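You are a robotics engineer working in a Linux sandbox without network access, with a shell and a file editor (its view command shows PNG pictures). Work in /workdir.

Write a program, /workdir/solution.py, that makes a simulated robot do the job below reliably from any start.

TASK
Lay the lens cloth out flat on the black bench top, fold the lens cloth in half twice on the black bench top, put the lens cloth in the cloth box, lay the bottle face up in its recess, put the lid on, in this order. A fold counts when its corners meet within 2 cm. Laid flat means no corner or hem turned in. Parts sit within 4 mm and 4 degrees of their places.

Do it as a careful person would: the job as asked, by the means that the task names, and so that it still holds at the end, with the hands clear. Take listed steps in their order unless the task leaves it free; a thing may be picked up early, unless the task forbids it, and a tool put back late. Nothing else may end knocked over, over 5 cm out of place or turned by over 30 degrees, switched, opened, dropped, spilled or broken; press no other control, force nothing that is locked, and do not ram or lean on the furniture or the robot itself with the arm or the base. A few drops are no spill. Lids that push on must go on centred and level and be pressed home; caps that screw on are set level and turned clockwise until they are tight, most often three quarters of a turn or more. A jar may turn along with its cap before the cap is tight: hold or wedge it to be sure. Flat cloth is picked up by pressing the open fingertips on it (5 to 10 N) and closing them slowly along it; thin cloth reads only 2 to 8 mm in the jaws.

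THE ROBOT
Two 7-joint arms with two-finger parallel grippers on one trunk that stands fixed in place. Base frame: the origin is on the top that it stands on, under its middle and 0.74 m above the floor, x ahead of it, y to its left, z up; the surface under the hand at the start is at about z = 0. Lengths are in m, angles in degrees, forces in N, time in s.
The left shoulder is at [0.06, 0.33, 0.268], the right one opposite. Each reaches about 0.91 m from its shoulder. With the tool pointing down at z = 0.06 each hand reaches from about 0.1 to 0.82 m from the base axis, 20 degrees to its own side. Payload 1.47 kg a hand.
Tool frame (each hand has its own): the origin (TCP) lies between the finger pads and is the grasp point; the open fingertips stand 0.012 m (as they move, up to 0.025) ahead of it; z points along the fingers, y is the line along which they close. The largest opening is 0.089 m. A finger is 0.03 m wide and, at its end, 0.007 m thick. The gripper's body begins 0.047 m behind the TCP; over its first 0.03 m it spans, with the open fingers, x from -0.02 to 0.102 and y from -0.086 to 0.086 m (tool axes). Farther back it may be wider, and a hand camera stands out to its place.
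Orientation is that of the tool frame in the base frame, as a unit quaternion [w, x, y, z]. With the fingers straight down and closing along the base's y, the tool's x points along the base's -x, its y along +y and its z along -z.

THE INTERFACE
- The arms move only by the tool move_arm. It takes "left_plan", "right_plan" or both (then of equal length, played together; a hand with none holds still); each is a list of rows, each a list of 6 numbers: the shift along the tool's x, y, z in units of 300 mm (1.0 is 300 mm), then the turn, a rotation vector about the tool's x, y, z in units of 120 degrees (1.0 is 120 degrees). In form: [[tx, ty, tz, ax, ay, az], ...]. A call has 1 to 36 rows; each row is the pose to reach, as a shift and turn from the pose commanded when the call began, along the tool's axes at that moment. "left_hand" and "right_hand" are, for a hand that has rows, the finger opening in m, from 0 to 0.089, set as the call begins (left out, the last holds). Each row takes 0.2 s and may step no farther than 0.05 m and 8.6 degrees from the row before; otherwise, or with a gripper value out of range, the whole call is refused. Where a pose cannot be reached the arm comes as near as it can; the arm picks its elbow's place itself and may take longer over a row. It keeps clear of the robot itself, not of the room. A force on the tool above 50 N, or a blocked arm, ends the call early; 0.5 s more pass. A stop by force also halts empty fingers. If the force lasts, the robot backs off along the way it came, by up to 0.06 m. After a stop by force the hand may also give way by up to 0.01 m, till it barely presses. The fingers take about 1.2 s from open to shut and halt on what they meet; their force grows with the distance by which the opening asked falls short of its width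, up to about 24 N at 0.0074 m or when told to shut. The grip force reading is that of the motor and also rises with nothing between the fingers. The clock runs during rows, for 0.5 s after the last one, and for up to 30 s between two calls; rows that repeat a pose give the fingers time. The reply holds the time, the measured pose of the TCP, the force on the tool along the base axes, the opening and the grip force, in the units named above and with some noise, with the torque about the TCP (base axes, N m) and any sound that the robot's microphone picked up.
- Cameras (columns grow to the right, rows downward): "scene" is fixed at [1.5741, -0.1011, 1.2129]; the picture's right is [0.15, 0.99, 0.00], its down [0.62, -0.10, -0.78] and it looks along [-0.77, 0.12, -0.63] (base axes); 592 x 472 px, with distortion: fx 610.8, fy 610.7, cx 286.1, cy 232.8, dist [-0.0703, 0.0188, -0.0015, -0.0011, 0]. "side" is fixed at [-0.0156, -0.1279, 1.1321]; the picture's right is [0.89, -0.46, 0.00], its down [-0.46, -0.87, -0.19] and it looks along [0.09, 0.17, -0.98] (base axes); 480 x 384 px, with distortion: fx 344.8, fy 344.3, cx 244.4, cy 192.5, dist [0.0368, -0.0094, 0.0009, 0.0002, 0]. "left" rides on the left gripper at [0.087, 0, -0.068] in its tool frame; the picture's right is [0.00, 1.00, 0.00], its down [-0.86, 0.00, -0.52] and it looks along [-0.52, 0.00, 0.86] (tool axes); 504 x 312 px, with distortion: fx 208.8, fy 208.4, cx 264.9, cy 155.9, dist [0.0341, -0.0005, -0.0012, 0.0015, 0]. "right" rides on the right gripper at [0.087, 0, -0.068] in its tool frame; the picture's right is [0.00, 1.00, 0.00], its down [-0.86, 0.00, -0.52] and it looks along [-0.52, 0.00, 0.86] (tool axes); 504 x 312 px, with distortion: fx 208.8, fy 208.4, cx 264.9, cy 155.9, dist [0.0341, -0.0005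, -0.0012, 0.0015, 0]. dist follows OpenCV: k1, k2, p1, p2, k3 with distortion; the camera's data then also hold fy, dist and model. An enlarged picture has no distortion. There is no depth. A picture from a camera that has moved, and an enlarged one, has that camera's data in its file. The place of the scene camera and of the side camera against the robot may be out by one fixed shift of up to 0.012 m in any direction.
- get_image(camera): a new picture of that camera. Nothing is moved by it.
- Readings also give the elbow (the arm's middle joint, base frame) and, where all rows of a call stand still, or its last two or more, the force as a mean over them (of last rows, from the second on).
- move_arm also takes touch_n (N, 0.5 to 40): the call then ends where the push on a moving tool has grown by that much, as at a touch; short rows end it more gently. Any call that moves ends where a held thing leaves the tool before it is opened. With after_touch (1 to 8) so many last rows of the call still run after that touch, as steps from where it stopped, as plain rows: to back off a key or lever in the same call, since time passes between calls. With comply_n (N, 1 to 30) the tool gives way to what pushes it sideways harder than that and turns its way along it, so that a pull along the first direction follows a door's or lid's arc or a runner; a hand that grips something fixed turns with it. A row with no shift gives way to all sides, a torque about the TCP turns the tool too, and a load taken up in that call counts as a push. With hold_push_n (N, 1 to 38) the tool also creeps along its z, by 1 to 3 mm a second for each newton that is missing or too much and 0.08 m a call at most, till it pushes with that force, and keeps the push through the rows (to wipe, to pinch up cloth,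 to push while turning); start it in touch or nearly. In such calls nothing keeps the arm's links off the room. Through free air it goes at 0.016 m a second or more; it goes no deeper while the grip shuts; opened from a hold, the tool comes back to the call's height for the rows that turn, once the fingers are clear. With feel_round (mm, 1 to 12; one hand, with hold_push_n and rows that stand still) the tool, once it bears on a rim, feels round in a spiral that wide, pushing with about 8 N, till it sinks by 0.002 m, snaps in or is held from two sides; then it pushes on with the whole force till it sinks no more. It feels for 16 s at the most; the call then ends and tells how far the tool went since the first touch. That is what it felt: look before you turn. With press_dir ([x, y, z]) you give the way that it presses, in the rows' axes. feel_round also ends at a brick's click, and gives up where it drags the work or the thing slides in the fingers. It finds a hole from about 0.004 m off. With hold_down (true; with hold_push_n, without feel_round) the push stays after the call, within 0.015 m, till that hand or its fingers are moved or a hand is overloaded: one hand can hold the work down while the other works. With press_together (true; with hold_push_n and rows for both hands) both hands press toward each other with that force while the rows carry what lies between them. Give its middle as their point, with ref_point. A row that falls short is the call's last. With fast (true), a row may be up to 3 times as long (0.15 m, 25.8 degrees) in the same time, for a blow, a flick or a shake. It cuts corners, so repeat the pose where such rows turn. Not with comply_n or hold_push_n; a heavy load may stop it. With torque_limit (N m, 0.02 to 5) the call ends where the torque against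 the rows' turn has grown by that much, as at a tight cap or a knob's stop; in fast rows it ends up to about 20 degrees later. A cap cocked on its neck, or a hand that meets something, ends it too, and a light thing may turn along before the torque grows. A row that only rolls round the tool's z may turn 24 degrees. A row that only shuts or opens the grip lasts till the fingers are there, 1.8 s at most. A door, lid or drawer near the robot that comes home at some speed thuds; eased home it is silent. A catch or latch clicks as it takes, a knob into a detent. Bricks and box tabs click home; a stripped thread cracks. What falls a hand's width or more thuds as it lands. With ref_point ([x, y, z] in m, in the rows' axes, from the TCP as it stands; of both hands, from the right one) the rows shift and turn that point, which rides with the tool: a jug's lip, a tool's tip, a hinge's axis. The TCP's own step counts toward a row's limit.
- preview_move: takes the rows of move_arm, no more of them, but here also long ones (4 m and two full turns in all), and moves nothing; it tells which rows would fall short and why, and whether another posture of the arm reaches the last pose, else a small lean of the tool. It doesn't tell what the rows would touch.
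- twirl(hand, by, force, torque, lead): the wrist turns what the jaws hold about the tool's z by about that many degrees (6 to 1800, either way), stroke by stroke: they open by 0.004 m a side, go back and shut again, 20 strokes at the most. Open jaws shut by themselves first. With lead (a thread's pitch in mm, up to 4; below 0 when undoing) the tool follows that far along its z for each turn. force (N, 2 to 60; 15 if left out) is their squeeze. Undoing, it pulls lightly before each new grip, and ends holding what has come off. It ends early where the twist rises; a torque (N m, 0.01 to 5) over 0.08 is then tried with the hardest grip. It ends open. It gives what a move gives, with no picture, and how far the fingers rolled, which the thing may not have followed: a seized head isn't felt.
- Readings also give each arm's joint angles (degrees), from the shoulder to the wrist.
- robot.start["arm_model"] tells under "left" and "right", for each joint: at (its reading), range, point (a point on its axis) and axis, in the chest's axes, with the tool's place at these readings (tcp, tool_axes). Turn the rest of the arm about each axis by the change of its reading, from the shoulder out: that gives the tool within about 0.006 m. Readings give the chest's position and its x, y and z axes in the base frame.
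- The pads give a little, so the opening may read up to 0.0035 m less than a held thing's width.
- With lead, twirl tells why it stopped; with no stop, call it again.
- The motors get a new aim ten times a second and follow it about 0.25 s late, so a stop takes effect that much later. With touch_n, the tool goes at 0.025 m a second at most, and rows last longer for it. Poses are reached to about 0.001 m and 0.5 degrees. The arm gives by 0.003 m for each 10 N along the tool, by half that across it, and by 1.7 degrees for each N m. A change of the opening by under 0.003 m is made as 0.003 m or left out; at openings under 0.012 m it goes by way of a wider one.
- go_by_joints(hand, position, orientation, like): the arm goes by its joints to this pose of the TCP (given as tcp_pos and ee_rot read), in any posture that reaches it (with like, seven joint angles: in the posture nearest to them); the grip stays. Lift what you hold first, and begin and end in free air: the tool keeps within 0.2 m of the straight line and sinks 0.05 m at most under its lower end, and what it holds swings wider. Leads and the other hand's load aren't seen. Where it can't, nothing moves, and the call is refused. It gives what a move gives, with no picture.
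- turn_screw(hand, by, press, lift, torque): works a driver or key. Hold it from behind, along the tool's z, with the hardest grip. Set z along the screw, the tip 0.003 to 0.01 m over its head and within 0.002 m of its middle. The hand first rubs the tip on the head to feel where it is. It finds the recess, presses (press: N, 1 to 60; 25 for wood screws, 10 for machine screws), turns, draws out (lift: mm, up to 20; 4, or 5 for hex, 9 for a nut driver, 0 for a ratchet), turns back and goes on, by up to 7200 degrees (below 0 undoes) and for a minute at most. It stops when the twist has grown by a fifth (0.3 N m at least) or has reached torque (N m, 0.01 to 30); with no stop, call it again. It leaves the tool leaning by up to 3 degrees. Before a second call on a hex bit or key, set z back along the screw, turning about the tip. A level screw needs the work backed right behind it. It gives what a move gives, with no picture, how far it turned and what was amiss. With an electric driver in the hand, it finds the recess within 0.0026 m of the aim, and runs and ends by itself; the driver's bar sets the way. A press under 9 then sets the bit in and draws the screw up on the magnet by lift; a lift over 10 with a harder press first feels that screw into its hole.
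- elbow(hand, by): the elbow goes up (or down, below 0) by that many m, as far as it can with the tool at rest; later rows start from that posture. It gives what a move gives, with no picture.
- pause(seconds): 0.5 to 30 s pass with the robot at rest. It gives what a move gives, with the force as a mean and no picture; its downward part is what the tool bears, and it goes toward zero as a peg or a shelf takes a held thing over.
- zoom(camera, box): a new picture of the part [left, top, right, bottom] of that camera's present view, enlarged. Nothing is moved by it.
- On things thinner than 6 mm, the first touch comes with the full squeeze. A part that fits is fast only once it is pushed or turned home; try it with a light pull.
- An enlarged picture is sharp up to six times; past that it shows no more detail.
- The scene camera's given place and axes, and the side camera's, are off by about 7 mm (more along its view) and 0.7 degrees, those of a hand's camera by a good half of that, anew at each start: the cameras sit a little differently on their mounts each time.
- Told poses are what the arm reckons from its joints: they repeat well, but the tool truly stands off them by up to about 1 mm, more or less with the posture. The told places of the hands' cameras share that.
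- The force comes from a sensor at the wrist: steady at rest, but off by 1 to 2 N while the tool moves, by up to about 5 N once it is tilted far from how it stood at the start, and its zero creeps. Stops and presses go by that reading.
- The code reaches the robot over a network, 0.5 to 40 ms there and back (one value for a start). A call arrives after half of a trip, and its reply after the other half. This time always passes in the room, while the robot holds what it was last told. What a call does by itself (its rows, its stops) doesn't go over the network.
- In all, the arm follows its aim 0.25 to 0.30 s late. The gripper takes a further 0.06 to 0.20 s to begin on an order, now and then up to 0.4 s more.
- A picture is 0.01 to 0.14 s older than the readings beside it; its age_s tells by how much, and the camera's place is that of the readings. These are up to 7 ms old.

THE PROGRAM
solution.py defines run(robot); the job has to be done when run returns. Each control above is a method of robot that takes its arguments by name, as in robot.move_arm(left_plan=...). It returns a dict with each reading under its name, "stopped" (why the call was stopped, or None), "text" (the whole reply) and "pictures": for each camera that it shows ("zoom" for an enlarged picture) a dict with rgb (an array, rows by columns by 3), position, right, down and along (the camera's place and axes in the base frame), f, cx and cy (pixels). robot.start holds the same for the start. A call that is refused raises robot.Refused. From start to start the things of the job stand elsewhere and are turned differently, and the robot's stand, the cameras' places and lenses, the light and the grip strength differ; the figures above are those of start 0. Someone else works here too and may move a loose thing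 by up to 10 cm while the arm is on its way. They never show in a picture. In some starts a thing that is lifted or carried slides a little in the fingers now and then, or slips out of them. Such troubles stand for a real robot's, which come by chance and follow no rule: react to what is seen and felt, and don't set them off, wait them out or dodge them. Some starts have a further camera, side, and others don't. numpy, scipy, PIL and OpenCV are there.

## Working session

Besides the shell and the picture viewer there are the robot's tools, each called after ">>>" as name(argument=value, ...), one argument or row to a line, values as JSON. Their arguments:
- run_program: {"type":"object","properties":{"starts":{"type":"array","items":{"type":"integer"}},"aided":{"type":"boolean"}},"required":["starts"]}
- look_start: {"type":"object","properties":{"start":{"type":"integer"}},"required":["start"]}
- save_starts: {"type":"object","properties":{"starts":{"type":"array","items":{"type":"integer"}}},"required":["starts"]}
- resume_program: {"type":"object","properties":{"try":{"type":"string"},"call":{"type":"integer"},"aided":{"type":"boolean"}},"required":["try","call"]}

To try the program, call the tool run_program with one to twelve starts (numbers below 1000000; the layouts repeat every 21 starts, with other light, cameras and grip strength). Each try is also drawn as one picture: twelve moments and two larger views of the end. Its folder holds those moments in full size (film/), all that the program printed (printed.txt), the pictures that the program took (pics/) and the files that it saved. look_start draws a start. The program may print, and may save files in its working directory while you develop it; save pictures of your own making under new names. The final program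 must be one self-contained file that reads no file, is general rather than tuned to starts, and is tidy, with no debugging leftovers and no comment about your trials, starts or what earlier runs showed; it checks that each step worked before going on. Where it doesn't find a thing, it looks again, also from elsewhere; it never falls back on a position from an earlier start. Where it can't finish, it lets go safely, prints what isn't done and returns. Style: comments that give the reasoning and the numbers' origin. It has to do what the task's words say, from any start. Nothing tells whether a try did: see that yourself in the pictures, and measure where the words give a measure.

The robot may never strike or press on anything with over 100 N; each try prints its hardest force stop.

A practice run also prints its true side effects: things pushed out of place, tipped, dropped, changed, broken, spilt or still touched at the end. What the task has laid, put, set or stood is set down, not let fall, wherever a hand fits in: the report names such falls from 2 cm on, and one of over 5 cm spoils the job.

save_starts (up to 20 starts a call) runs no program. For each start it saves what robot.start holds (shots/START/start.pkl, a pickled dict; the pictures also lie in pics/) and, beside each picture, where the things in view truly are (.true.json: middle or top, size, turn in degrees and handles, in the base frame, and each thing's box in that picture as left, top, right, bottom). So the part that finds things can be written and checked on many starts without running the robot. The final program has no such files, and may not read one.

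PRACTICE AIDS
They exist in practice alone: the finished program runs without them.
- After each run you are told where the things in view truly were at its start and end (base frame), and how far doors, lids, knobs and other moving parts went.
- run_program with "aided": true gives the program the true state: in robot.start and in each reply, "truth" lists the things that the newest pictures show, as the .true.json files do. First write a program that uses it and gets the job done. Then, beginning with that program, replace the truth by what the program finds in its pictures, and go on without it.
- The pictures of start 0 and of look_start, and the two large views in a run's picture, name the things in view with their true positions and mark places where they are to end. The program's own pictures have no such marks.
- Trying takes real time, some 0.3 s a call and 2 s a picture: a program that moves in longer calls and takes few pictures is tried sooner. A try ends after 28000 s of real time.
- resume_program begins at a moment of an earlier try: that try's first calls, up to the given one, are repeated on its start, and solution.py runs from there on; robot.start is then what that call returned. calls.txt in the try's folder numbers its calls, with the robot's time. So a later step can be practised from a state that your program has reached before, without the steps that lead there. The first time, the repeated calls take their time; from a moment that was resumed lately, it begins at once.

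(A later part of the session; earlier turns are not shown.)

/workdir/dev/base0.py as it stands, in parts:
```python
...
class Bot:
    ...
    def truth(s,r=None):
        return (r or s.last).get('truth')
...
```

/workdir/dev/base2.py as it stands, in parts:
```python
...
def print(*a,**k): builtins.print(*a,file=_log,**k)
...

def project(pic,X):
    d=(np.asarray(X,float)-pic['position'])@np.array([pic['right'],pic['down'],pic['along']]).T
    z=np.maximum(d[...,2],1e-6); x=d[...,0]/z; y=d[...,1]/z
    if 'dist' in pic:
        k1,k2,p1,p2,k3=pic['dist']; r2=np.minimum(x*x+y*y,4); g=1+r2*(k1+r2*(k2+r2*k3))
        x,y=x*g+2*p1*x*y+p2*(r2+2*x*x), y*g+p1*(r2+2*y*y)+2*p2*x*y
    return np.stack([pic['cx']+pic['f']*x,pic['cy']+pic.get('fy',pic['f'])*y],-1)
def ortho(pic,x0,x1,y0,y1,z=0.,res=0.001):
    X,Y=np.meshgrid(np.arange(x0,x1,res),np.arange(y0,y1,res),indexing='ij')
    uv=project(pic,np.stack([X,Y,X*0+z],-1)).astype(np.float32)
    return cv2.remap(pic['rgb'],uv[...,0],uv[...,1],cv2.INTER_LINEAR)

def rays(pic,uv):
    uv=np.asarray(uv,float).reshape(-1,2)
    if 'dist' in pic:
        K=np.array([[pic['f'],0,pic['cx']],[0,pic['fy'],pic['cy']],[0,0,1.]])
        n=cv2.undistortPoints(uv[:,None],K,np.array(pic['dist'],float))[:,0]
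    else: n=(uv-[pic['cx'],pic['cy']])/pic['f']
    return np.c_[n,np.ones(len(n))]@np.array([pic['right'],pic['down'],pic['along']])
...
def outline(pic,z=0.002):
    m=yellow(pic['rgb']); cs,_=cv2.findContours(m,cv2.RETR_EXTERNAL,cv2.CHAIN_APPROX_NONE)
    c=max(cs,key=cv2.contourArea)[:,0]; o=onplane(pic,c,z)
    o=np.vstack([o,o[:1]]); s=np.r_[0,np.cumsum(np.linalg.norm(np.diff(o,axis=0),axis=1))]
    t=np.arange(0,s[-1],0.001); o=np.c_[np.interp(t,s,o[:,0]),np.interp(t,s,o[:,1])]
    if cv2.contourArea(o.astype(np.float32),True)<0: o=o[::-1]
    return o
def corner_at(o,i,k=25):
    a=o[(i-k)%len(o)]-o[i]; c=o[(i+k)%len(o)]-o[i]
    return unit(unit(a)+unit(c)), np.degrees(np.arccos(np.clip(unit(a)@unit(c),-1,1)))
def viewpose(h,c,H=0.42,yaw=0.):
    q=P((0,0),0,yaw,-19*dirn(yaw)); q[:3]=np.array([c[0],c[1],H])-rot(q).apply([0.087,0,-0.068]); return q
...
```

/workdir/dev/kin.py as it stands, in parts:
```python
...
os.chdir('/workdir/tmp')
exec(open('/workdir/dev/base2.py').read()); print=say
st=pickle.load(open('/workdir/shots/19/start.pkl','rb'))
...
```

```bash
mkdir -p /workdir/src; cd /workdir/src; cat > 10_geometry.py <<'EOF'
import cv2
import numpy as np
from scipy.optimize import least_squares
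from scipy.spatial.transform import Rotation as Rot

HANDS = ("left", "right")
SIDE = {"left": 1, "right": -1}


class Trouble(Exception):
    """A step did not go as meant; the caller looks again and starts it anew."""


# ----------------------------------------------------------------- geometry
def unit(v):
    v = np.asarray(v, float)
    return v / max(np.linalg.norm(v), 1e-12)


def dist(a, b):
    return float(np.linalg.norm(np.subtract(a, b)))


def towards(deg):
    return np.array([np.cos(np.radians(deg)), np.sin(np.radians(deg))])


def bearing(v):
    return float(np.degrees(np.arctan2(v[1], v[0])))


def wrap(deg, period=360):
    return (deg + period / 2) % period - period / 2


def left_of(v):
    return np.array([-v[1], v[0]])


def other(hand):
    return "left" if hand == "right" else "right"


def pose(xy, z, yaw=0.0, lean=(0.0, 0.0)):
    """A hand pose [x, y, z, yaw, lean x, lean y]. The fingers point down, the camera
    (tool +x) stands out towards yaw, and the wrist leans by |lean| degrees along lean.
    Unlike quaternions these numbers can be blended without crossing the wrist's stop."""
    return np.array([xy[0], xy[1], z, yaw, lean[0], lean[1]], float)


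def rotation(q):
    return (Rot.from_rotvec([-q[5], q[4], 0], degrees=True)
            * Rot.from_euler("xz", [180, q[3]], degrees=True))


def pose_of(position, rot):
    up = -rot.apply([0, 0, 1])
    lean = unit(up[:2]) * np.degrees(np.arctan2(np.hypot(up[0], up[1]), up[2]))
    upright = Rot.from_rotvec([lean[1], -lean[0], 0], degrees=True) * rot
    return np.r_[position, bearing(upright.apply([1, 0, 0])), lean]


def raised(q, z):
    return np.r_[q[:2], z, q[3:]]


EOF
cat > 20_arm.py <<'EOF'
# --------------------------------------------------------------------- arms
# The wall stands right behind the bench. An upper arm that leans back meets it when
# its top end comes to x = -0.13 or so.
WALL_X = -0.11
ARM_GAP = 0.012
# The hand as balls (x, y, z, radius in the tool frame): fingers, linkage, body, wrist, camera.
HAND_BALLS = np.array([[0, 0, 0, .03], [0, .04, -.055, .035], [0, -.04, -.055, .035],
                       [0, 0, -.10, .058], [0, 0, -.17, .048], [0, 0, -.247, .052],
                       [.087, 0, -.068, .028]])


class Arm:
    """One arm's kinematics. The controller keeps the arms neither off the wall nor safely
    off each other, so every move is played through on this model first."""

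    def __init__(self, hand, model, chest):
        self.hand = hand
        self.at = np.array(model["at"])
        self.limits = np.array(model["range"])
        self.points = np.array(model["point"]) + chest
        self.axes = np.array([unit(a) for a in model["axis"]])
        self.tcp = np.array(model["tcp"]) + chest
        self.tool = np.array(model["tool_axes"]).T
        self.shoulder = self.points[0]
        self.upper = dist(self.points[3], self.points[1])
        self.fore = dist(self.points[4], self.points[3])
        self.hand_length = dist(self.tcp, self.points[6])
        self.wrist_offset = dist(self.points[6], self.points[5])
        # the elbow joint sits beside the upper arm's axis, by this angle
        self.elbow_skew = np.degrees(np.arctan2(dist(self.points[3], self.points[2]),
                                                dist(self.points[2], self.points[1])))

    def forward(self, joints):
        turns = Rot.from_rotvec(self.axes * np.radians(joints - self.at)[:, None]).as_matrix()
        rot, shift, points, axes = np.eye(3), np.zeros(3), [], []
        for point, axis, turn in zip(self.points, self.axes, turns):
            points.append(rot @ point + shift)
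            axes.append(rot @ axis)
            shift = shift + rot @ (point - turn @ point)
            rot = rot @ turn
        return rot @ self.tcp + shift, rot @ self.tool, np.array(points), np.array(axes)

    def follow(self, joints, q):
        """The joints after a short step to q: the controller takes the least joint motion."""
        goal = rotation(q).as_matrix()
        for _ in range(3):
            tcp, rot, points, axes = self.forward(joints)
            miss = np.r_[q[:3] - tcp, Rot.from_matrix(goal @ rot.T).as_rotvec()]
            jac = np.vstack([np.cross(axes, tcp - points).T, axes.T])
            joints = joints + np.degrees(jac.T @ np.linalg.solve(jac @ jac.T + 1e-5 * np.eye(6), miss))
        return joints

    def balls(self, joints):
        tcp, rot, points, _ = self.forward(joints)
        top, elbow, wrist = points[2], points[3], points[4]
        arm = ([np.r_[self.shoulder - [0, 0, z], .07] for z in (0, .08, .16, .24)]
               + [np.r_[self.shoulder + (top - self.shoulder) * t, .06] for t in (.3, .6, .9)]
               + [np.r_[elbow + (wrist - elbow) * t, .06] for t in (0, .25, .5, .75, 1)])
        return np.vstack([arm, np.c_[tcp + HAND_BALLS[:, :3] @ rot.T, HAND_BALLS[:, 3]]])

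    def heading(self, xy):
        return bearing(np.asarray(xy)[:2] - self.shoulder[:2])

    def radius(self, xy):
        return dist(np.asarray(xy)[:2], self.shoulder[:2])

    def yaw_near(self, xy, yaw, period=360):
        """The wrist is at mid-range with the camera pointing away from the shoulder."""
        return self.heading(xy) + wrap(yaw - self.heading(xy), period)

    def strain(self, q, leans):
        """How far the arm is from an easy posture at q with each of these leans (0: easy):
        it must be neither stretched, nor folded shut, nor lean back towards the wall."""
        up = Rot.from_rotvec(np.c_[-leans[:, 1], leans[:, 0], 0 * leans[:, 0]], degrees=True).apply([0, 0, 1])
        flange = q[:3] + self.hand_length * up - self.shoulder
        out = np.r_[towards(self.heading(q)), 0]
        across = out - (up @ out)[:, None] * up
        wrist = flange - self.wrist_offset * across / np.linalg.norm(across, axis=1)[:, None]
        span = np.linalg.norm(wrist, axis=1)
        opening = np.arccos(np.clip((self.upper ** 2 + span ** 2 - self.fore ** 2) / (2 * self.upper * span), -1, 1))
        back = np.degrees(np.arctan2(wrist[:, 2], np.hypot(wrist[:, 0], wrist[:, 1])) + opening) - 90 + self.elbow_skew
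        return (np.maximum(span - (self.upper + self.fore - 0.022), 0) + np.maximum(0.155 - span, 0)
                + np.maximum(back - 32, 0) * 0.005)

    def eased(self, q):
        """q with the least further lean, to or from the shoulder, that makes it an easy pose."""
        extra = np.array(sorted(np.arange(-50, 50.5, 0.5), key=abs))
        leans = q[4:] + extra[:, None] * towards(self.heading(q))
        return np.r_[q[:4], leans[np.argmin(self.strain(q, leans))]]

    def reaches(self, xy, z=0.03):
        """Whether the hand can work upright there."""
        return self.strain(pose(xy, z), np.zeros((1, 2)))[0] < 0.012


class Arms:
    """Checked motion of both arms."""

    def __init__(self, robot):
        self.robot = robot
        self.now = robot.start
        chest = np.array(robot.start["chest position"])
        self.arm = {h: Arm(h, robot.start["arm_model"][h], chest) for h in HANDS}

    def frame(self, hand):
        w, x, y, z = self.now[hand + "_ee_rot"]
        return np.array(self.now[hand + "_tcp_pos"]), Rot.from_quat([x, y, z, w])

    def at(self, hand):
        q = pose_of(*self.frame(hand))
        q[3] = self.arm[hand].yaw_near(q, q[3])
        return q

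    def joints(self, hand):
        return np.array(self.now[hand + "_joint angles"], float)

    def opening(self, hand):
        return self.now[hand + "_gripper_width"]

    def force(self, hand):
        return np.array(self.now[hand + "_force"])

    def _rows(self, ways, step, turn, exact):
        """Poses, one per row, along the straight ways of one or both hands, in step."""
        fine = {h: [self.at(h)] for h in ways}
        for leg in zip(*ways.values()):
            goals = {h: np.r_[q[:3], self.arm[h].yaw_near(q, q[3]), q[4:]] for h, q in zip(ways, leg)}
            starts = {h: fine[h][-1] for h in ways}
            count = max(max(dist(goals[h][:3], starts[h][:3]) / step, dist(goals[h][3:], starts[h][3:]) / turn)
                        for h in ways)
            count = max(1, int(np.ceil(count)))
            for h in ways:
                fine[h] += [starts[h] + (goals[h] - starts[h]) * (i + 1) / count for i in range(count)]
        if exact:
            return {h: fine[h][1:] for h in ways}
        fine = {h: fine[h][:1] + [self.arm[h].eased(q) for q in fine[h][1:]] for h in ways}
        rows = {h: [] for h in ways}
        for i in range(1, len(next(iter(fine.values())))):
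            parts = max(1, int(np.ceil(max(dist(fine[h][i][3:], fine[h][i - 1][3:]) for h in ways) / turn - 1e-6)))
            for h in ways:
                rows[h] += [fine[h][i - 1] + (fine[h][i] - fine[h][i - 1]) * (k + 1) / parts for k in range(parts)]
        return rows

    def _objection(self, rows):
        """Why these rows must not be played, or None."""
        joints = {h: self.joints(h) for h in HANDS}

        def gap():
            a, b = (self.arm[h].balls(joints[h]) for h in HANDS)
            return (np.linalg.norm(a[:, None, :3] - b[None, :, :3], axis=2) - a[:, None, 3] - b[None, :, 3]).min()

        def back(h):
            return self.arm[h].forward(joints[h])[2][2, 0]

        # a move out of a tight place is fine as long as it makes nothing worse
        least_gap = min(ARM_GAP, gap() - 0.002)
        least_x = {h: min(WALL_X, back(h) - 0.003) for h in rows}
        for row in zip(*rows.values()):
            for h, q in zip(rows, row):
                arm = self.arm[h]
                joints[h] = arm.follow(joints[h], q)
                if (joints[h] < arm.limits[:, 0] - 3).any() or (joints[h] > arm.limits[:, 1] + 3).any():
                    return f"the {h} arm cannot reach that way"
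                if back(h) < least_x[h]:
                    return f"the {h} arm would meet the wall"
            if gap() < least_gap:
                return "the arms would meet"
        return None

    def move(self, ways, grip=None, step=0.045, fast=False, exact=False, rest=0, **options):
        """Moves the hands through their waypoints ({hand: pose or list of poses}).
        exact: no lean is added. rest: so many further rows stand still at the end.
        Returns whether a touch that was asked for ended the move."""
        ways = {h: np.atleast_2d(way) for h, way in ways.items()}
        # a row may step 0.05 m and 8.6 degrees, a fast row three times that
        step, turn = (0.10, 20) if fast else (step, 7.5)
        rows = self._rows(ways, step, turn, exact)
        if self._objection(rows):
            for h in HANDS:  # the elbows drift sideways over many moves; upright they have most room
                self.now = self.robot.elbow(hand=h, by=0.1)
            rows = self._rows(ways, step, turn, exact)
            why = self._objection(rows)
            if why:
                raise Trouble(why)
        rows = {h: r + r[-1:] * rest for h, r in rows.items()}
        if fast:
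            options["fast"] = True
        if grip is not None:
            options.update({h + "_hand": grip for h in ways})
        for first in range(0, len(next(iter(rows.values()))), 36):
            plans = {}
            for h in rows:
                origin, rot = self.frame(h)
                plans[h + "_plan"] = [[*(rot.inv().apply(q[:3] - origin) / 0.3),
                                       *((rot.inv() * rotation(q)).as_rotvec(degrees=True) / 120)]
                                      for q in rows[h][first:first + 36]]
            self.now = self.robot.move_arm(**plans, **options)
            stopped = self.now["stopped"]
            if stopped and "as much as was asked" in stopped:
                return True
            if stopped:
                raise Trouble(stopped)
        if "out of reach" in self.now["text"]:
            for h in rows:
                if dist(self.at(h)[:3], rows[h][-1][:3]) > 0.008:
                    raise Trouble(f"the {h} hand fell short of its goal")
        return False

    def grip(self, hands, opening, **options):
        self.move({h: self.at(h) for h in hands}, grip=opening, exact=True, **options)

    def rise(self, hands, z, **options):
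        self.move({h: raised(self.at(h), max(z, self.at(h)[2])) for h in hands}, **options)

    def unwind(self, hand, q):
        """Goes to q by the joints, into the plain posture: elbow up, wrist at mid-range."""
        x, y, z, w = rotation(q).as_quat()
        like = [-SIDE[hand] * self.arm[hand].heading(q), -10, 0, 115, 0, 70, 0]
        self.now = self.robot.go_by_joints(hand=hand, position=list(q[:3]), orientation=[w, x, y, z], like=like)


EOF
cat > ../dev/devlog.py <<'EOF'
# ---- development only
import time, pickle, builtins
np.set_printoptions(precision=3, suppress=True, linewidth=200)
_log=open('log.txt','w',buffering=1)
def log(*a): builtins.print(*a,file=_log)
class Spy:
    def __init__(s,robot):
        s._r=robot; s.start=dict(robot.start); s.Refused=robot.Refused; s.t0=time.time(); s.n=0; s.truth={}; s.k=0; s.t=0
        if 'arm_model' not in s.start:
            s.start['arm_model']=ARM_MODEL
        s._truth(s.start)
    def _truth(s,r):
        for t in r.get('truth') or []:
            if 'centre' in t: s.truth[t['name']]=t
    def __getattr__(s,name):
        def call(**kw):
            r=getattr(s._r,name)(**kw); s.n+=1; s._truth(r); s.t=r.get('time',s.t)
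            hs=[h for h in HANDS if h+'_plan' in kw or kw.get('hand')==h]
            log('[#%d %.0fs real %.0f] %s'%(s.n,s.t,time.time()-s.t0,name),{k:(len(v) if k.endswith('plan') else v) for k,v in kw.items() if k not in('position','orientation','like','hand')})
            if name!='preview_move':
              for h in hs:
                w,x,y,z=r[h+'_ee_rot']
                log('    ',h,pose_of(r[h+'_tcp_pos'],Rot.from_quat([x,y,z,w])),'F',r[h+'_force'],'w',r[h+'_gripper_width'],r[h+'_grip_force'],'j',[int(x) for x in r[h+'_joint angles']])
            extra=[l for l in r['text'].split('\n') if not l.startswith(('time:','left_','right_','chest','left joints allow','right joints allow','stops so far','hardest press'))]
            if extra and hs: log('   !!',extra)
            return r
        return call
    def cloth(s):
        t=s.truth.get('lens cloth')
        if t: log('   cloth',t['own_corners'],t['lies_open'],'top',t['top_z'])
        return t
    def keep(s,name,pic,marks=(),z=0.):
        t=s.cloth(); im=pic['rgb'].copy()
        if t:
            for i,u in enumerate(project(pic,t['own_corners'])):
                if np.abs(u).max()<3000:
                    cv2.putText(im,str(i),(int(u[0])+3,int(u[1])),0,0.6,(255,0,0),2); cv2.circle(im,(int(u[0]),int(u[1])),2,(255,0,0),-1)
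        for m in marks:
            u=project(pic,[m[0],m[1],z]); cv2.circle(im,(int(u[0]),int(u[1])),5,(0,0,255),2)
        s.k+=1; log('   keep s%02d_%s'%(s.k,name))
        cv2.imwrite('s%02d_%s.png'%(s.k,name),im[:,:,::-1])
        pickle.dump((pic,dict(s.truth)),open('s%02d_%s.pkl'%(s.k,name),'wb'))
EOF
cd ..; python3 -c "
import pickle
print('ARM_MODEL=',pickle.load(open('shots/19/start.pkl','rb'))['arm_model'])" >> dev/devlog.py
python3 - <<'EOF'
s=open('/workdir/dev/base2.py').read()
a=s[s.index('def project('):s.index('def ortho(')]+s[s.index('def rays('):s.index('def viewpose(')]
a+='''
def look(A,cam,Pt,rad):
    r=A.robot
    if not hasattr(A,'cams'): A.cams={}
    if cam not in A.cams: A.cams[cam]=r.start['pictures'].get(cam) or r.get_image(camera=cam)['pictures'][cam]
    pic=A.cams[cam]
    if cam in HANDS:
        p,R=A.frame(cam); c=p+R.apply([0.087,0,-0.068]); ax=R.apply([[0,1,0],[-.857,0,-.516],[-.516,0,.857]])
    else: c=pic['position']; ax=np.array([pic['right'],pic['down'],pic['along']])
    d=ax@(np.array(Pt)-c); u=pic['cx']+pic['f']*d[0]/d[2]; v=pic['cy']+pic['f']*d[1]/d[2]; q=pic['f']*rad/d[2]
    H,W=pic['rgb'].shape[:2]
    return r.zoom(camera=cam,box=[int(x) for x in [max(0,u-q),max(0,v-q),min(W,u+q),min(H,v+q)]])['pictures']['zoom']
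def viewpose(A,h,c,H=0.40,yaw=0.):
    # camera axis a little beyond c; lean as far forward as the arm's ease allows
    for lean in range(-19,20,2):
        q=pose((0,0),0,yaw,lean*towards(yaw))
        off=H*np.tan(np.radians(lean+19))
        q[:3]=np.r_[np.array(c[:2])+off*towards(yaw),H]-rotation(q).apply([0.087,0,-0.068])
        if A.arm[h].strain(q,q[None,4:])[0]==0: break
    return q
def top(A,h,c,H=0.40,also={},box=[70,0,460,210]):
    A.move({h:viewpose(A,h,c,H),**also},fast=True)
    return A.robot.zoom(camera=h,box=box)['pictures']['zoom']
'''
open('/workdir/dev/vis0.py','w').write(a)
EOF
cat > dev/exp.py <<'EOF'
def park(h): return pose((0.40,0.42*SIDE[h]),0.28,0)
def pinch(A,h,xy,close_dir,w=0.036,push=7):
    yaw=A.arm[h].yaw_near(xy,close_dir+90,180)
    A.move({h:pose(xy,0.10,yaw)},grip=w,fast=True)
    A.move({h:pose(xy,0.0255,yaw)},exact=True)
    A.grip([h],w,rest=2,hold_push_n=push)
    A.grip([h],0.0,hold_push_n=push)
    return A.opening(h)
def release(A,*hs):
    A.grip(hs,0.04); A.rise(hs,0.13,fast=True)
def both(x,z,s,yc,yaw=45): return dict(left=pose((x,yc+s),z,yaw),right=pose((x,yc-s),z,-yaw))
def seq(*ds): return {h:[d[h] for d in ds] for h in HANDS}
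def run(robot):
    r=Spy(robot); A=Arms(r)
    t=r.cloth(); m=np.array(t['centre'][:2]); yb=r.truth['cloth box']['centre'][1]-0.35
    A.unwind('right',pose((0.40,-0.25),0.3,15))
    A.unwind('left',park('left'))
    y0=min(yb+0.05,0.0); yc=min(0,yb)
    pic=top(A,'right',m,0.32); o=outline(pic); c=o.mean(0)
    sc=[np.linalg.norm(o[i]-c)-0.001*corner_at(o,i,15)[1]-(0 if A.arm['right'].reaches(o[i]) and A.arm['left'].radius(o[i])>0.23 and o[i,0]>0.15 else 1) for i in range(len(o))]
    i=int(np.argmax(sc)); u,a=corner_at(o,i); T=o[i]; r.keep('init',pic,[T])
    h='right'; g='left'
    for it in range(3):
        pinch(A,h,T+0.018*u,bearing(u))
        A.move({h:[raised(A.at(h),0.1),pose((0.35,yc+0.22),0.46,0),pose((0.35,yc-0.12),0.10,0),pose((0.35,yc-0.2),0.05,0)]})
        pic=top(A,g,(0.35,yc+0.13),0.38); o=outline(pic); P=A.at(h)[:2]
        d=np.linalg.norm(o-P,axis=1); i=int(np.argmax(d)); T=o[i]; u,a=corner_at(o,i)
        print('kite',it,'len %.3f angle %.0f'%(d[i],a))
        if d[i]>0.365: break
        r.keep('kite',pic,[T])
        A.move({g:park(g)},fast=True); release(A,h)
    else: return
    best=None
    for sgn in (1,-1):
        j=(i+sgn*95)%len(o); off=abs(left_of(unit(T-P))@(o[j]-P))
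        if best is None or off>best[0]: best=(off,j)
    j=best[1]; Pp=o[j]; n=left_of(unit(o[(j+10)%len(o)]-o[j-10]))
    r.keep('kite',pic,[T,Pp])
    pinch(A,g,Pp+0.016*n,bearing(n))
    s=(dist(Pp,P)-0.01)/2
    ys=min(y0,yb+0.21-s)
    A.move(seq({k:raised(A.at(k),0.1) for k in HANDS},both(0.46,0.32,s,ys)))
    r.keep('span',look(A,'scene',(0.46,ys,0.2),0.28))
    A.move(seq(both(0.46,0.27,s,ys),both(0.28,0.09,s,ys),both(0.24,0.05,s,ys)))
    P=A.at(h)[:2]
    release(A,g)
    pic=top(A,g,(0.36,ys+0.03),0.38); o=outline(pic)
    i=int(np.argmax(o[:,0])); T=o[i]; u,a=corner_at(o,i)
    print('tri len %.3f angle %.0f'%(dist(T,P),a)); r.keep('tri',pic,[T])
    pinch(A,g,T+0.018*u,bearing(u))
    s=0.132
    A.move(seq({k:raised(A.at(k),0.1) for k in HANDS},both(0.46,0.36,s,y0,60)))
    r.keep('span2',look(A,'scene',(0.46,ys,0.2),0.28))
    A.move(seq(both(0.50,0.32,s,y0,60),both(0.25,0.07,s,y0,60),both(0.21,0.035,s,y0,60)))
    release(A,'left','right')
    pic=top(A,'right',(0.35,y0),0.42,dict(left=park('left'))); r.keep('flat',pic)
    print(r.cloth()['lies_open'])
EOF
cat src/10_geometry.py src/20_arm.py dev/devlog.py dev/vis0.py dev/exp.py > solution.py
```

```text
(no output)
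```

>>> run_program(
  starts=[19,2,5,14,1,20],
  aided=true,
)

```text
start 19: the program crashed; ended at 16 s after 10 calls; force stops 0; side effects: lens cloth is still touched; picture: runs/009_start19/film.png
truly, at the start (base frame, m): lens cloth middle [0.311, 0.031, 0.017], its own corners [[0.355, -0.031, 0.001], [0.276, 0.034, 0.003], [0.219, 0.134, 0.001], [0.371, 0.099, 0.001]], 22% lying open; black bench top top [0.165, 0.03, 0.0], turned 90.0 degrees; cloth box top [0.343, 0.38, 0.004], turned 90.0 degrees; cleaner bottle middle [0.076, -0.133, 0.014], turned -148.0 degrees; box lid middle [0.282, -0.42, 0.019], turned 90.0 degrees; cloth box middle [0.305, 0.38, 0.025], turned 90.0 degrees
truly, at the end (base frame, m): lens cloth middle [0.304, 0.039, 0.016], its own corners [[0.355, -0.03, 0.001], [0.271, 0.036, 0.003], [0.205, 0.133, 0.001], [0.354, 0.12, 0.001]], 23% lying open; black bench top top [0.165, 0.03, 0.0], turned 90.0 degrees; cloth box top [0.343, 0.38, 0.004], turned 90.0 degrees; cleaner bottle middle [0.076, -0.133, 0.014], turned -148.0 degrees; box lid middle [0.282, -0.42, 0.019], turned 90.0 degrees; cloth box middle [0.305, 0.38, 0.025], turned 90.0 degrees
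Traceback (most recent call last):
  File "solution.py", line 407, in run
    A.move({h:[raised(A.at(h),0.1),pose((0.35,yc+0.22),0.46,0),pose((0.35,yc-0.12),0.10,0),pose((0.35,yc-0.2),0.05,0)]})
    ~~~~~~^^^^^^^^^^^^^^^^^^^^^^^^^^^^^^^^^^^^^^^^^^^^^^^^^^^^^^^^^^^^^^^^^^^^^^^^^^^^^^^^^^^^^^^^^^^^^^^^^^^^^^^^^^^^^^
  File "solution.py", line 250, in move
    raise Trouble(why)
<run_path>.Trouble: the right arm cannot reach that way

start 2: the program crashed; ended at 15 s after 10 calls; force stops 0; side effects: lens cloth is still touched; picture: runs/009_start2/film.png
truly, at the start (base frame, m): lens cloth middle [0.244, 0.02, 0.02], its own corners [[0.269, -0.047, 0.001], [0.246, 0.034, 0.001], [0.214, 0.162, 0.001], [0.307, 0.046, 0.001]], 20% lying open; black bench top top [0.165, 0.03, 0.0], turned 90.0 degrees; cloth box top [0.343, 0.38, 0.004], turned 90.0 degrees; cleaner bottle middle [0.023, -0.206, 0.014], turned -93.0 degrees; box lid middle [0.331, -0.409, 0.019], turned 87.0 degrees; cloth box middle [0.305, 0.38, 0.025], turned 90.0 degrees
truly, at the end (base frame, m): lens cloth middle [0.243, 0.013, 0.013], its own corners [[0.271, -0.043, 0.001], [0.254, 0.024, 0.001], [0.212, 0.155, 0.001], [0.312, 0.042, 0.001]], 19% lying open; black bench top top [0.165, 0.03, 0.0], turned 90.0 degrees; cloth box top [0.343, 0.38, 0.004], turned 90.0 degrees; cleaner bottle middle [0.023, -0.206, 0.014], turned -93.0 degrees; box lid middle [0.331, -0.409, 0.019], turned 87.0 degrees; cloth box middle [0.305, 0.38, 0.025], turned 90.0 degrees
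Traceback (most recent call last):
  File "solution.py", line 407, in run
    A.move({h:[raised(A.at(h),0.1),pose((0.35,yc+0.22),0.46,0),pose((0.35,yc-0.12),0.10,0),pose((0.35,yc-0.2),0.05,0)]})
    ~~~~~~^^^^^^^^^^^^^^^^^^^^^^^^^^^^^^^^^^^^^^^^^^^^^^^^^^^^^^^^^^^^^^^^^^^^^^^^^^^^^^^^^^^^^^^^^^^^^^^^^^^^^^^^^^^^^^
  File "solution.py", line 250, in move
    raise Trouble(why)
<run_path>.Trouble: the right arm cannot reach that way

start 5: the program crashed; ended at 17 s after 10 calls; force stops 0; side effects: lens cloth is still touched; picture: runs/009_start5/film.png
truly, at the start (base frame, m): lens cloth middle [0.212, 0.088, 0.022], its own corners [[0.271, 0.034, 0.001], [0.192, 0.08, 0.001], [0.086, 0.146, 0.001], [0.159, 0.085, 0.005]], 20% lying open; black bench top top [0.165, 0.03, 0.0], turned 90.0 degrees; cloth box top [0.343, 0.38, 0.004], turned 90.0 degrees; cleaner bottle middle [0.127, -0.17, 0.014], turned -157.0 degrees; box lid middle [0.344, -0.381, 0.019], turned -168.0 degrees; cloth box middle [0.305, 0.38, 0.025], turned 90.0 degrees
truly, at the end (base frame, m): lens cloth middle [0.221, 0.086, 0.014], its own corners [[0.279, 0.044, 0.001], [0.187, 0.078, 0.004], [0.086, 0.148, 0.001], [0.173, 0.084, 0.005]], 22% lying open; black bench top top [0.165, 0.03, 0.0], turned 90.0 degrees; cloth box top [0.343, 0.38, 0.004], turned 90.0 degrees; cleaner bottle middle [0.127, -0.17, 0.014], turned -157.0 degrees; box lid middle [0.344, -0.381, 0.019], turned -168.0 degrees; cloth box middle [0.305, 0.38, 0.025], turned 90.0 degrees
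Traceback (most recent call last):
  File "solution.py", line 407, in run
    A.move({h:[raised(A.at(h),0.1),pose((0.35,yc+0.22),0.46,0),pose((0.35,yc-0.12),0.10,0),pose((0.35,yc-0.2),0.05,0)]})
    ~~~~~~^^^^^^^^^^^^^^^^^^^^^^^^^^^^^^^^^^^^^^^^^^^^^^^^^^^^^^^^^^^^^^^^^^^^^^^^^^^^^^^^^^^^^^^^^^^^^^^^^^^^^^^^^^^^^^
  File "solution.py", line 250, in move
    raise Trouble(why)
<run_path>.Trouble: the right arm cannot reach that way

start 14: the program crashed; ended at 15 s after 10 calls; force stops 0; side effects: lens cloth is still touched; picture: runs/009_start14/film.png
truly, at the start (base frame, m): lens cloth middle [0.254, 0.035, 0.023], its own corners [[0.308, -0.017, 0.001], [0.246, 0.016, 0.001], [0.186, 0.137, 0.002], [0.216, 0.011, 0.029]], 19% lying open; black bench top top [0.165, 0.03, 0.0], turned 90.0 degrees; cloth box top [0.343, 0.38, 0.004], turned 90.0 degrees; cleaner bottle middle [0.072, -0.174, 0.014], turned -77.0 degrees; box lid middle [0.343, -0.341, 0.019], turned -178.0 degrees; cloth box middle [0.305, 0.38, 0.025], turned 90.0 degrees
truly, at the end (base frame, m): lens cloth middle [0.264, 0.023, 0.016], its own corners [[0.317, -0.026, 0.001], [0.252, 0.014, 0.001], [0.195, 0.13, 0.002], [0.227, 0.004, 0.009]], 18% lying open; black bench top top [0.165, 0.03, 0.0], turned 90.0 degrees; cloth box top [0.343, 0.38, 0.004], turned 90.0 degrees; cleaner bottle middle [0.072, -0.174, 0.014], turned -77.0 degrees; box lid middle [0.343, -0.341, 0.019], turned -178.0 degrees; cloth box middle [0.305, 0.38, 0.025], turned 90.0 degrees
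Traceback (most recent call last):
  File "solution.py", line 407, in run
    A.move({h:[raised(A.at(h),0.1),pose((0.35,yc+0.22),0.46,0),pose((0.35,yc-0.12),0.10,0),pose((0.35,yc-0.2),0.05,0)]})
    ~~~~~~^^^^^^^^^^^^^^^^^^^^^^^^^^^^^^^^^^^^^^^^^^^^^^^^^^^^^^^^^^^^^^^^^^^^^^^^^^^^^^^^^^^^^^^^^^^^^^^^^^^^^^^^^^^^^^
  File "solution.py", line 250, in move
    raise Trouble(why)
<run_path>.Trouble: the right arm cannot reach that way

start 1: the program crashed; ended at 15 s after 10 calls; force stops 0; side effects: lens cloth is still touched; picture: runs/009_start1/film.png
truly, at the start (base frame, m): lens cloth middle [0.234, -0.017, 0.021], its own corners [[0.276, -0.08, 0.001], [0.208, -0.026, 0.001], [0.163, 0.104, 0.001], [0.221, -0.018, 0.063]], 18% lying open; black bench top top [0.165, 0.03, 0.0], turned 90.0 degrees; cloth box top [0.343, 0.38, 0.004], turned 90.0 degrees; cleaner bottle middle [0.036, -0.148, 0.014], turned -133.0 degrees; box lid middle [0.333, -0.354, 0.019], turned -161.0 degrees; cloth box middle [0.305, 0.38, 0.025], turned 90.0 degrees
truly, at the end (base frame, m): lens cloth middle [0.239, -0.027, 0.015], its own corners [[0.277, -0.084, 0.001], [0.209, -0.037, 0.001], [0.15, 0.087, 0.001], [0.227, -0.029, 0.063]], 19% lying open; black bench top top [0.165, 0.03, 0.0], turned 90.0 degrees; cloth box top [0.343, 0.38, 0.004], turned 90.0 degrees; cleaner bottle middle [0.036, -0.148, 0.014], turned -133.0 degrees; box lid middle [0.333, -0.354, 0.019], turned -161.0 degrees; cloth box middle [0.305, 0.38, 0.025], turned 90.0 degrees
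Traceback (most recent call last):
  File "solution.py", line 407, in run
    A.move({h:[raised(A.at(h),0.1),pose((0.35,yc+0.22),0.46,0),pose((0.35,yc-0.12),0.10,0),pose((0.35,yc-0.2),0.05,0)]})
    ~~~~~~^^^^^^^^^^^^^^^^^^^^^^^^^^^^^^^^^^^^^^^^^^^^^^^^^^^^^^^^^^^^^^^^^^^^^^^^^^^^^^^^^^^^^^^^^^^^^^^^^^^^^^^^^^^^^^
  File "solution.py", line 250, in move
    raise Trouble(why)
<run_path>.Trouble: the right arm cannot reach that way

start 20: the program crashed; ended at 14 s after 9 calls; force stops 0; side effects: none; picture: runs/009_start20/film.png
truly, at the start (base frame, m): lens cloth middle [0.278, -0.141, 0.02], its own corners [[0.316, -0.208, 0.001], [0.248, -0.148, 0.001], [0.176, -0.042, 0.001], [0.246, -0.15, 0.035]], 19% lying open; black bench top top [0.165, -0.17, 0.0], turned 90.0 degrees; cloth box top [0.343, 0.18, 0.004], turned 90.0 degrees; cleaner bottle middle [0.051, -0.566, 0.014], turned 157.0 degrees; box lid middle [0.331, -0.604, 0.019], turned 110.0 degrees; cloth box middle [0.305, 0.18, 0.025], turned 90.0 degrees
truly, at the end (base frame, m): lens cloth middle [0.276, -0.132, 0.017], its own corners [[0.315, -0.207, 0.001], [0.248, -0.148, 0.001], [0.176, -0.021, 0.001], [0.223, -0.112, 0.003]], 21% lying open; black bench top top [0.165, -0.17, 0.0], turned 90.0 degrees; cloth box top [0.343, 0.18, 0.004], turned 90.0 degrees; cleaner bottle middle [0.051, -0.566, 0.014], turned 157.0 degrees; box lid middle [0.331, -0.604, 0.019], turned 110.0 degrees; cloth box middle [0.305, 0.18, 0.025], turned 90.0 degrees; yellow lead plug middle [0.253, 0.564, 0.006], turned 90.0 degrees
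Traceback (most recent call last):
  File "solution.py", line 407, in run
    A.move({h:[raised(A.at(h),0.1),pose((0.35,yc+0.22),0.46,0),pose((0.35,yc-0.12),0.10,0),pose((0.35,yc-0.2),0.05,0)]})
    ~~~~~~^^^^^^^^^^^^^^^^^^^^^^^^^^^^^^^^^^^^^^^^^^^^^^^^^^^^^^^^^^^^^^^^^^^^^^^^^^^^^^^^^^^^^^^^^^^^^^^^^^^^^^^^^^^^^^
  File "solution.py", line 268, in move
    raise Trouble(stopped)
<run_path>.Trouble: stopped in row 3 (right hand): the held thing left the tool; the commanded pose is now the measured one
```

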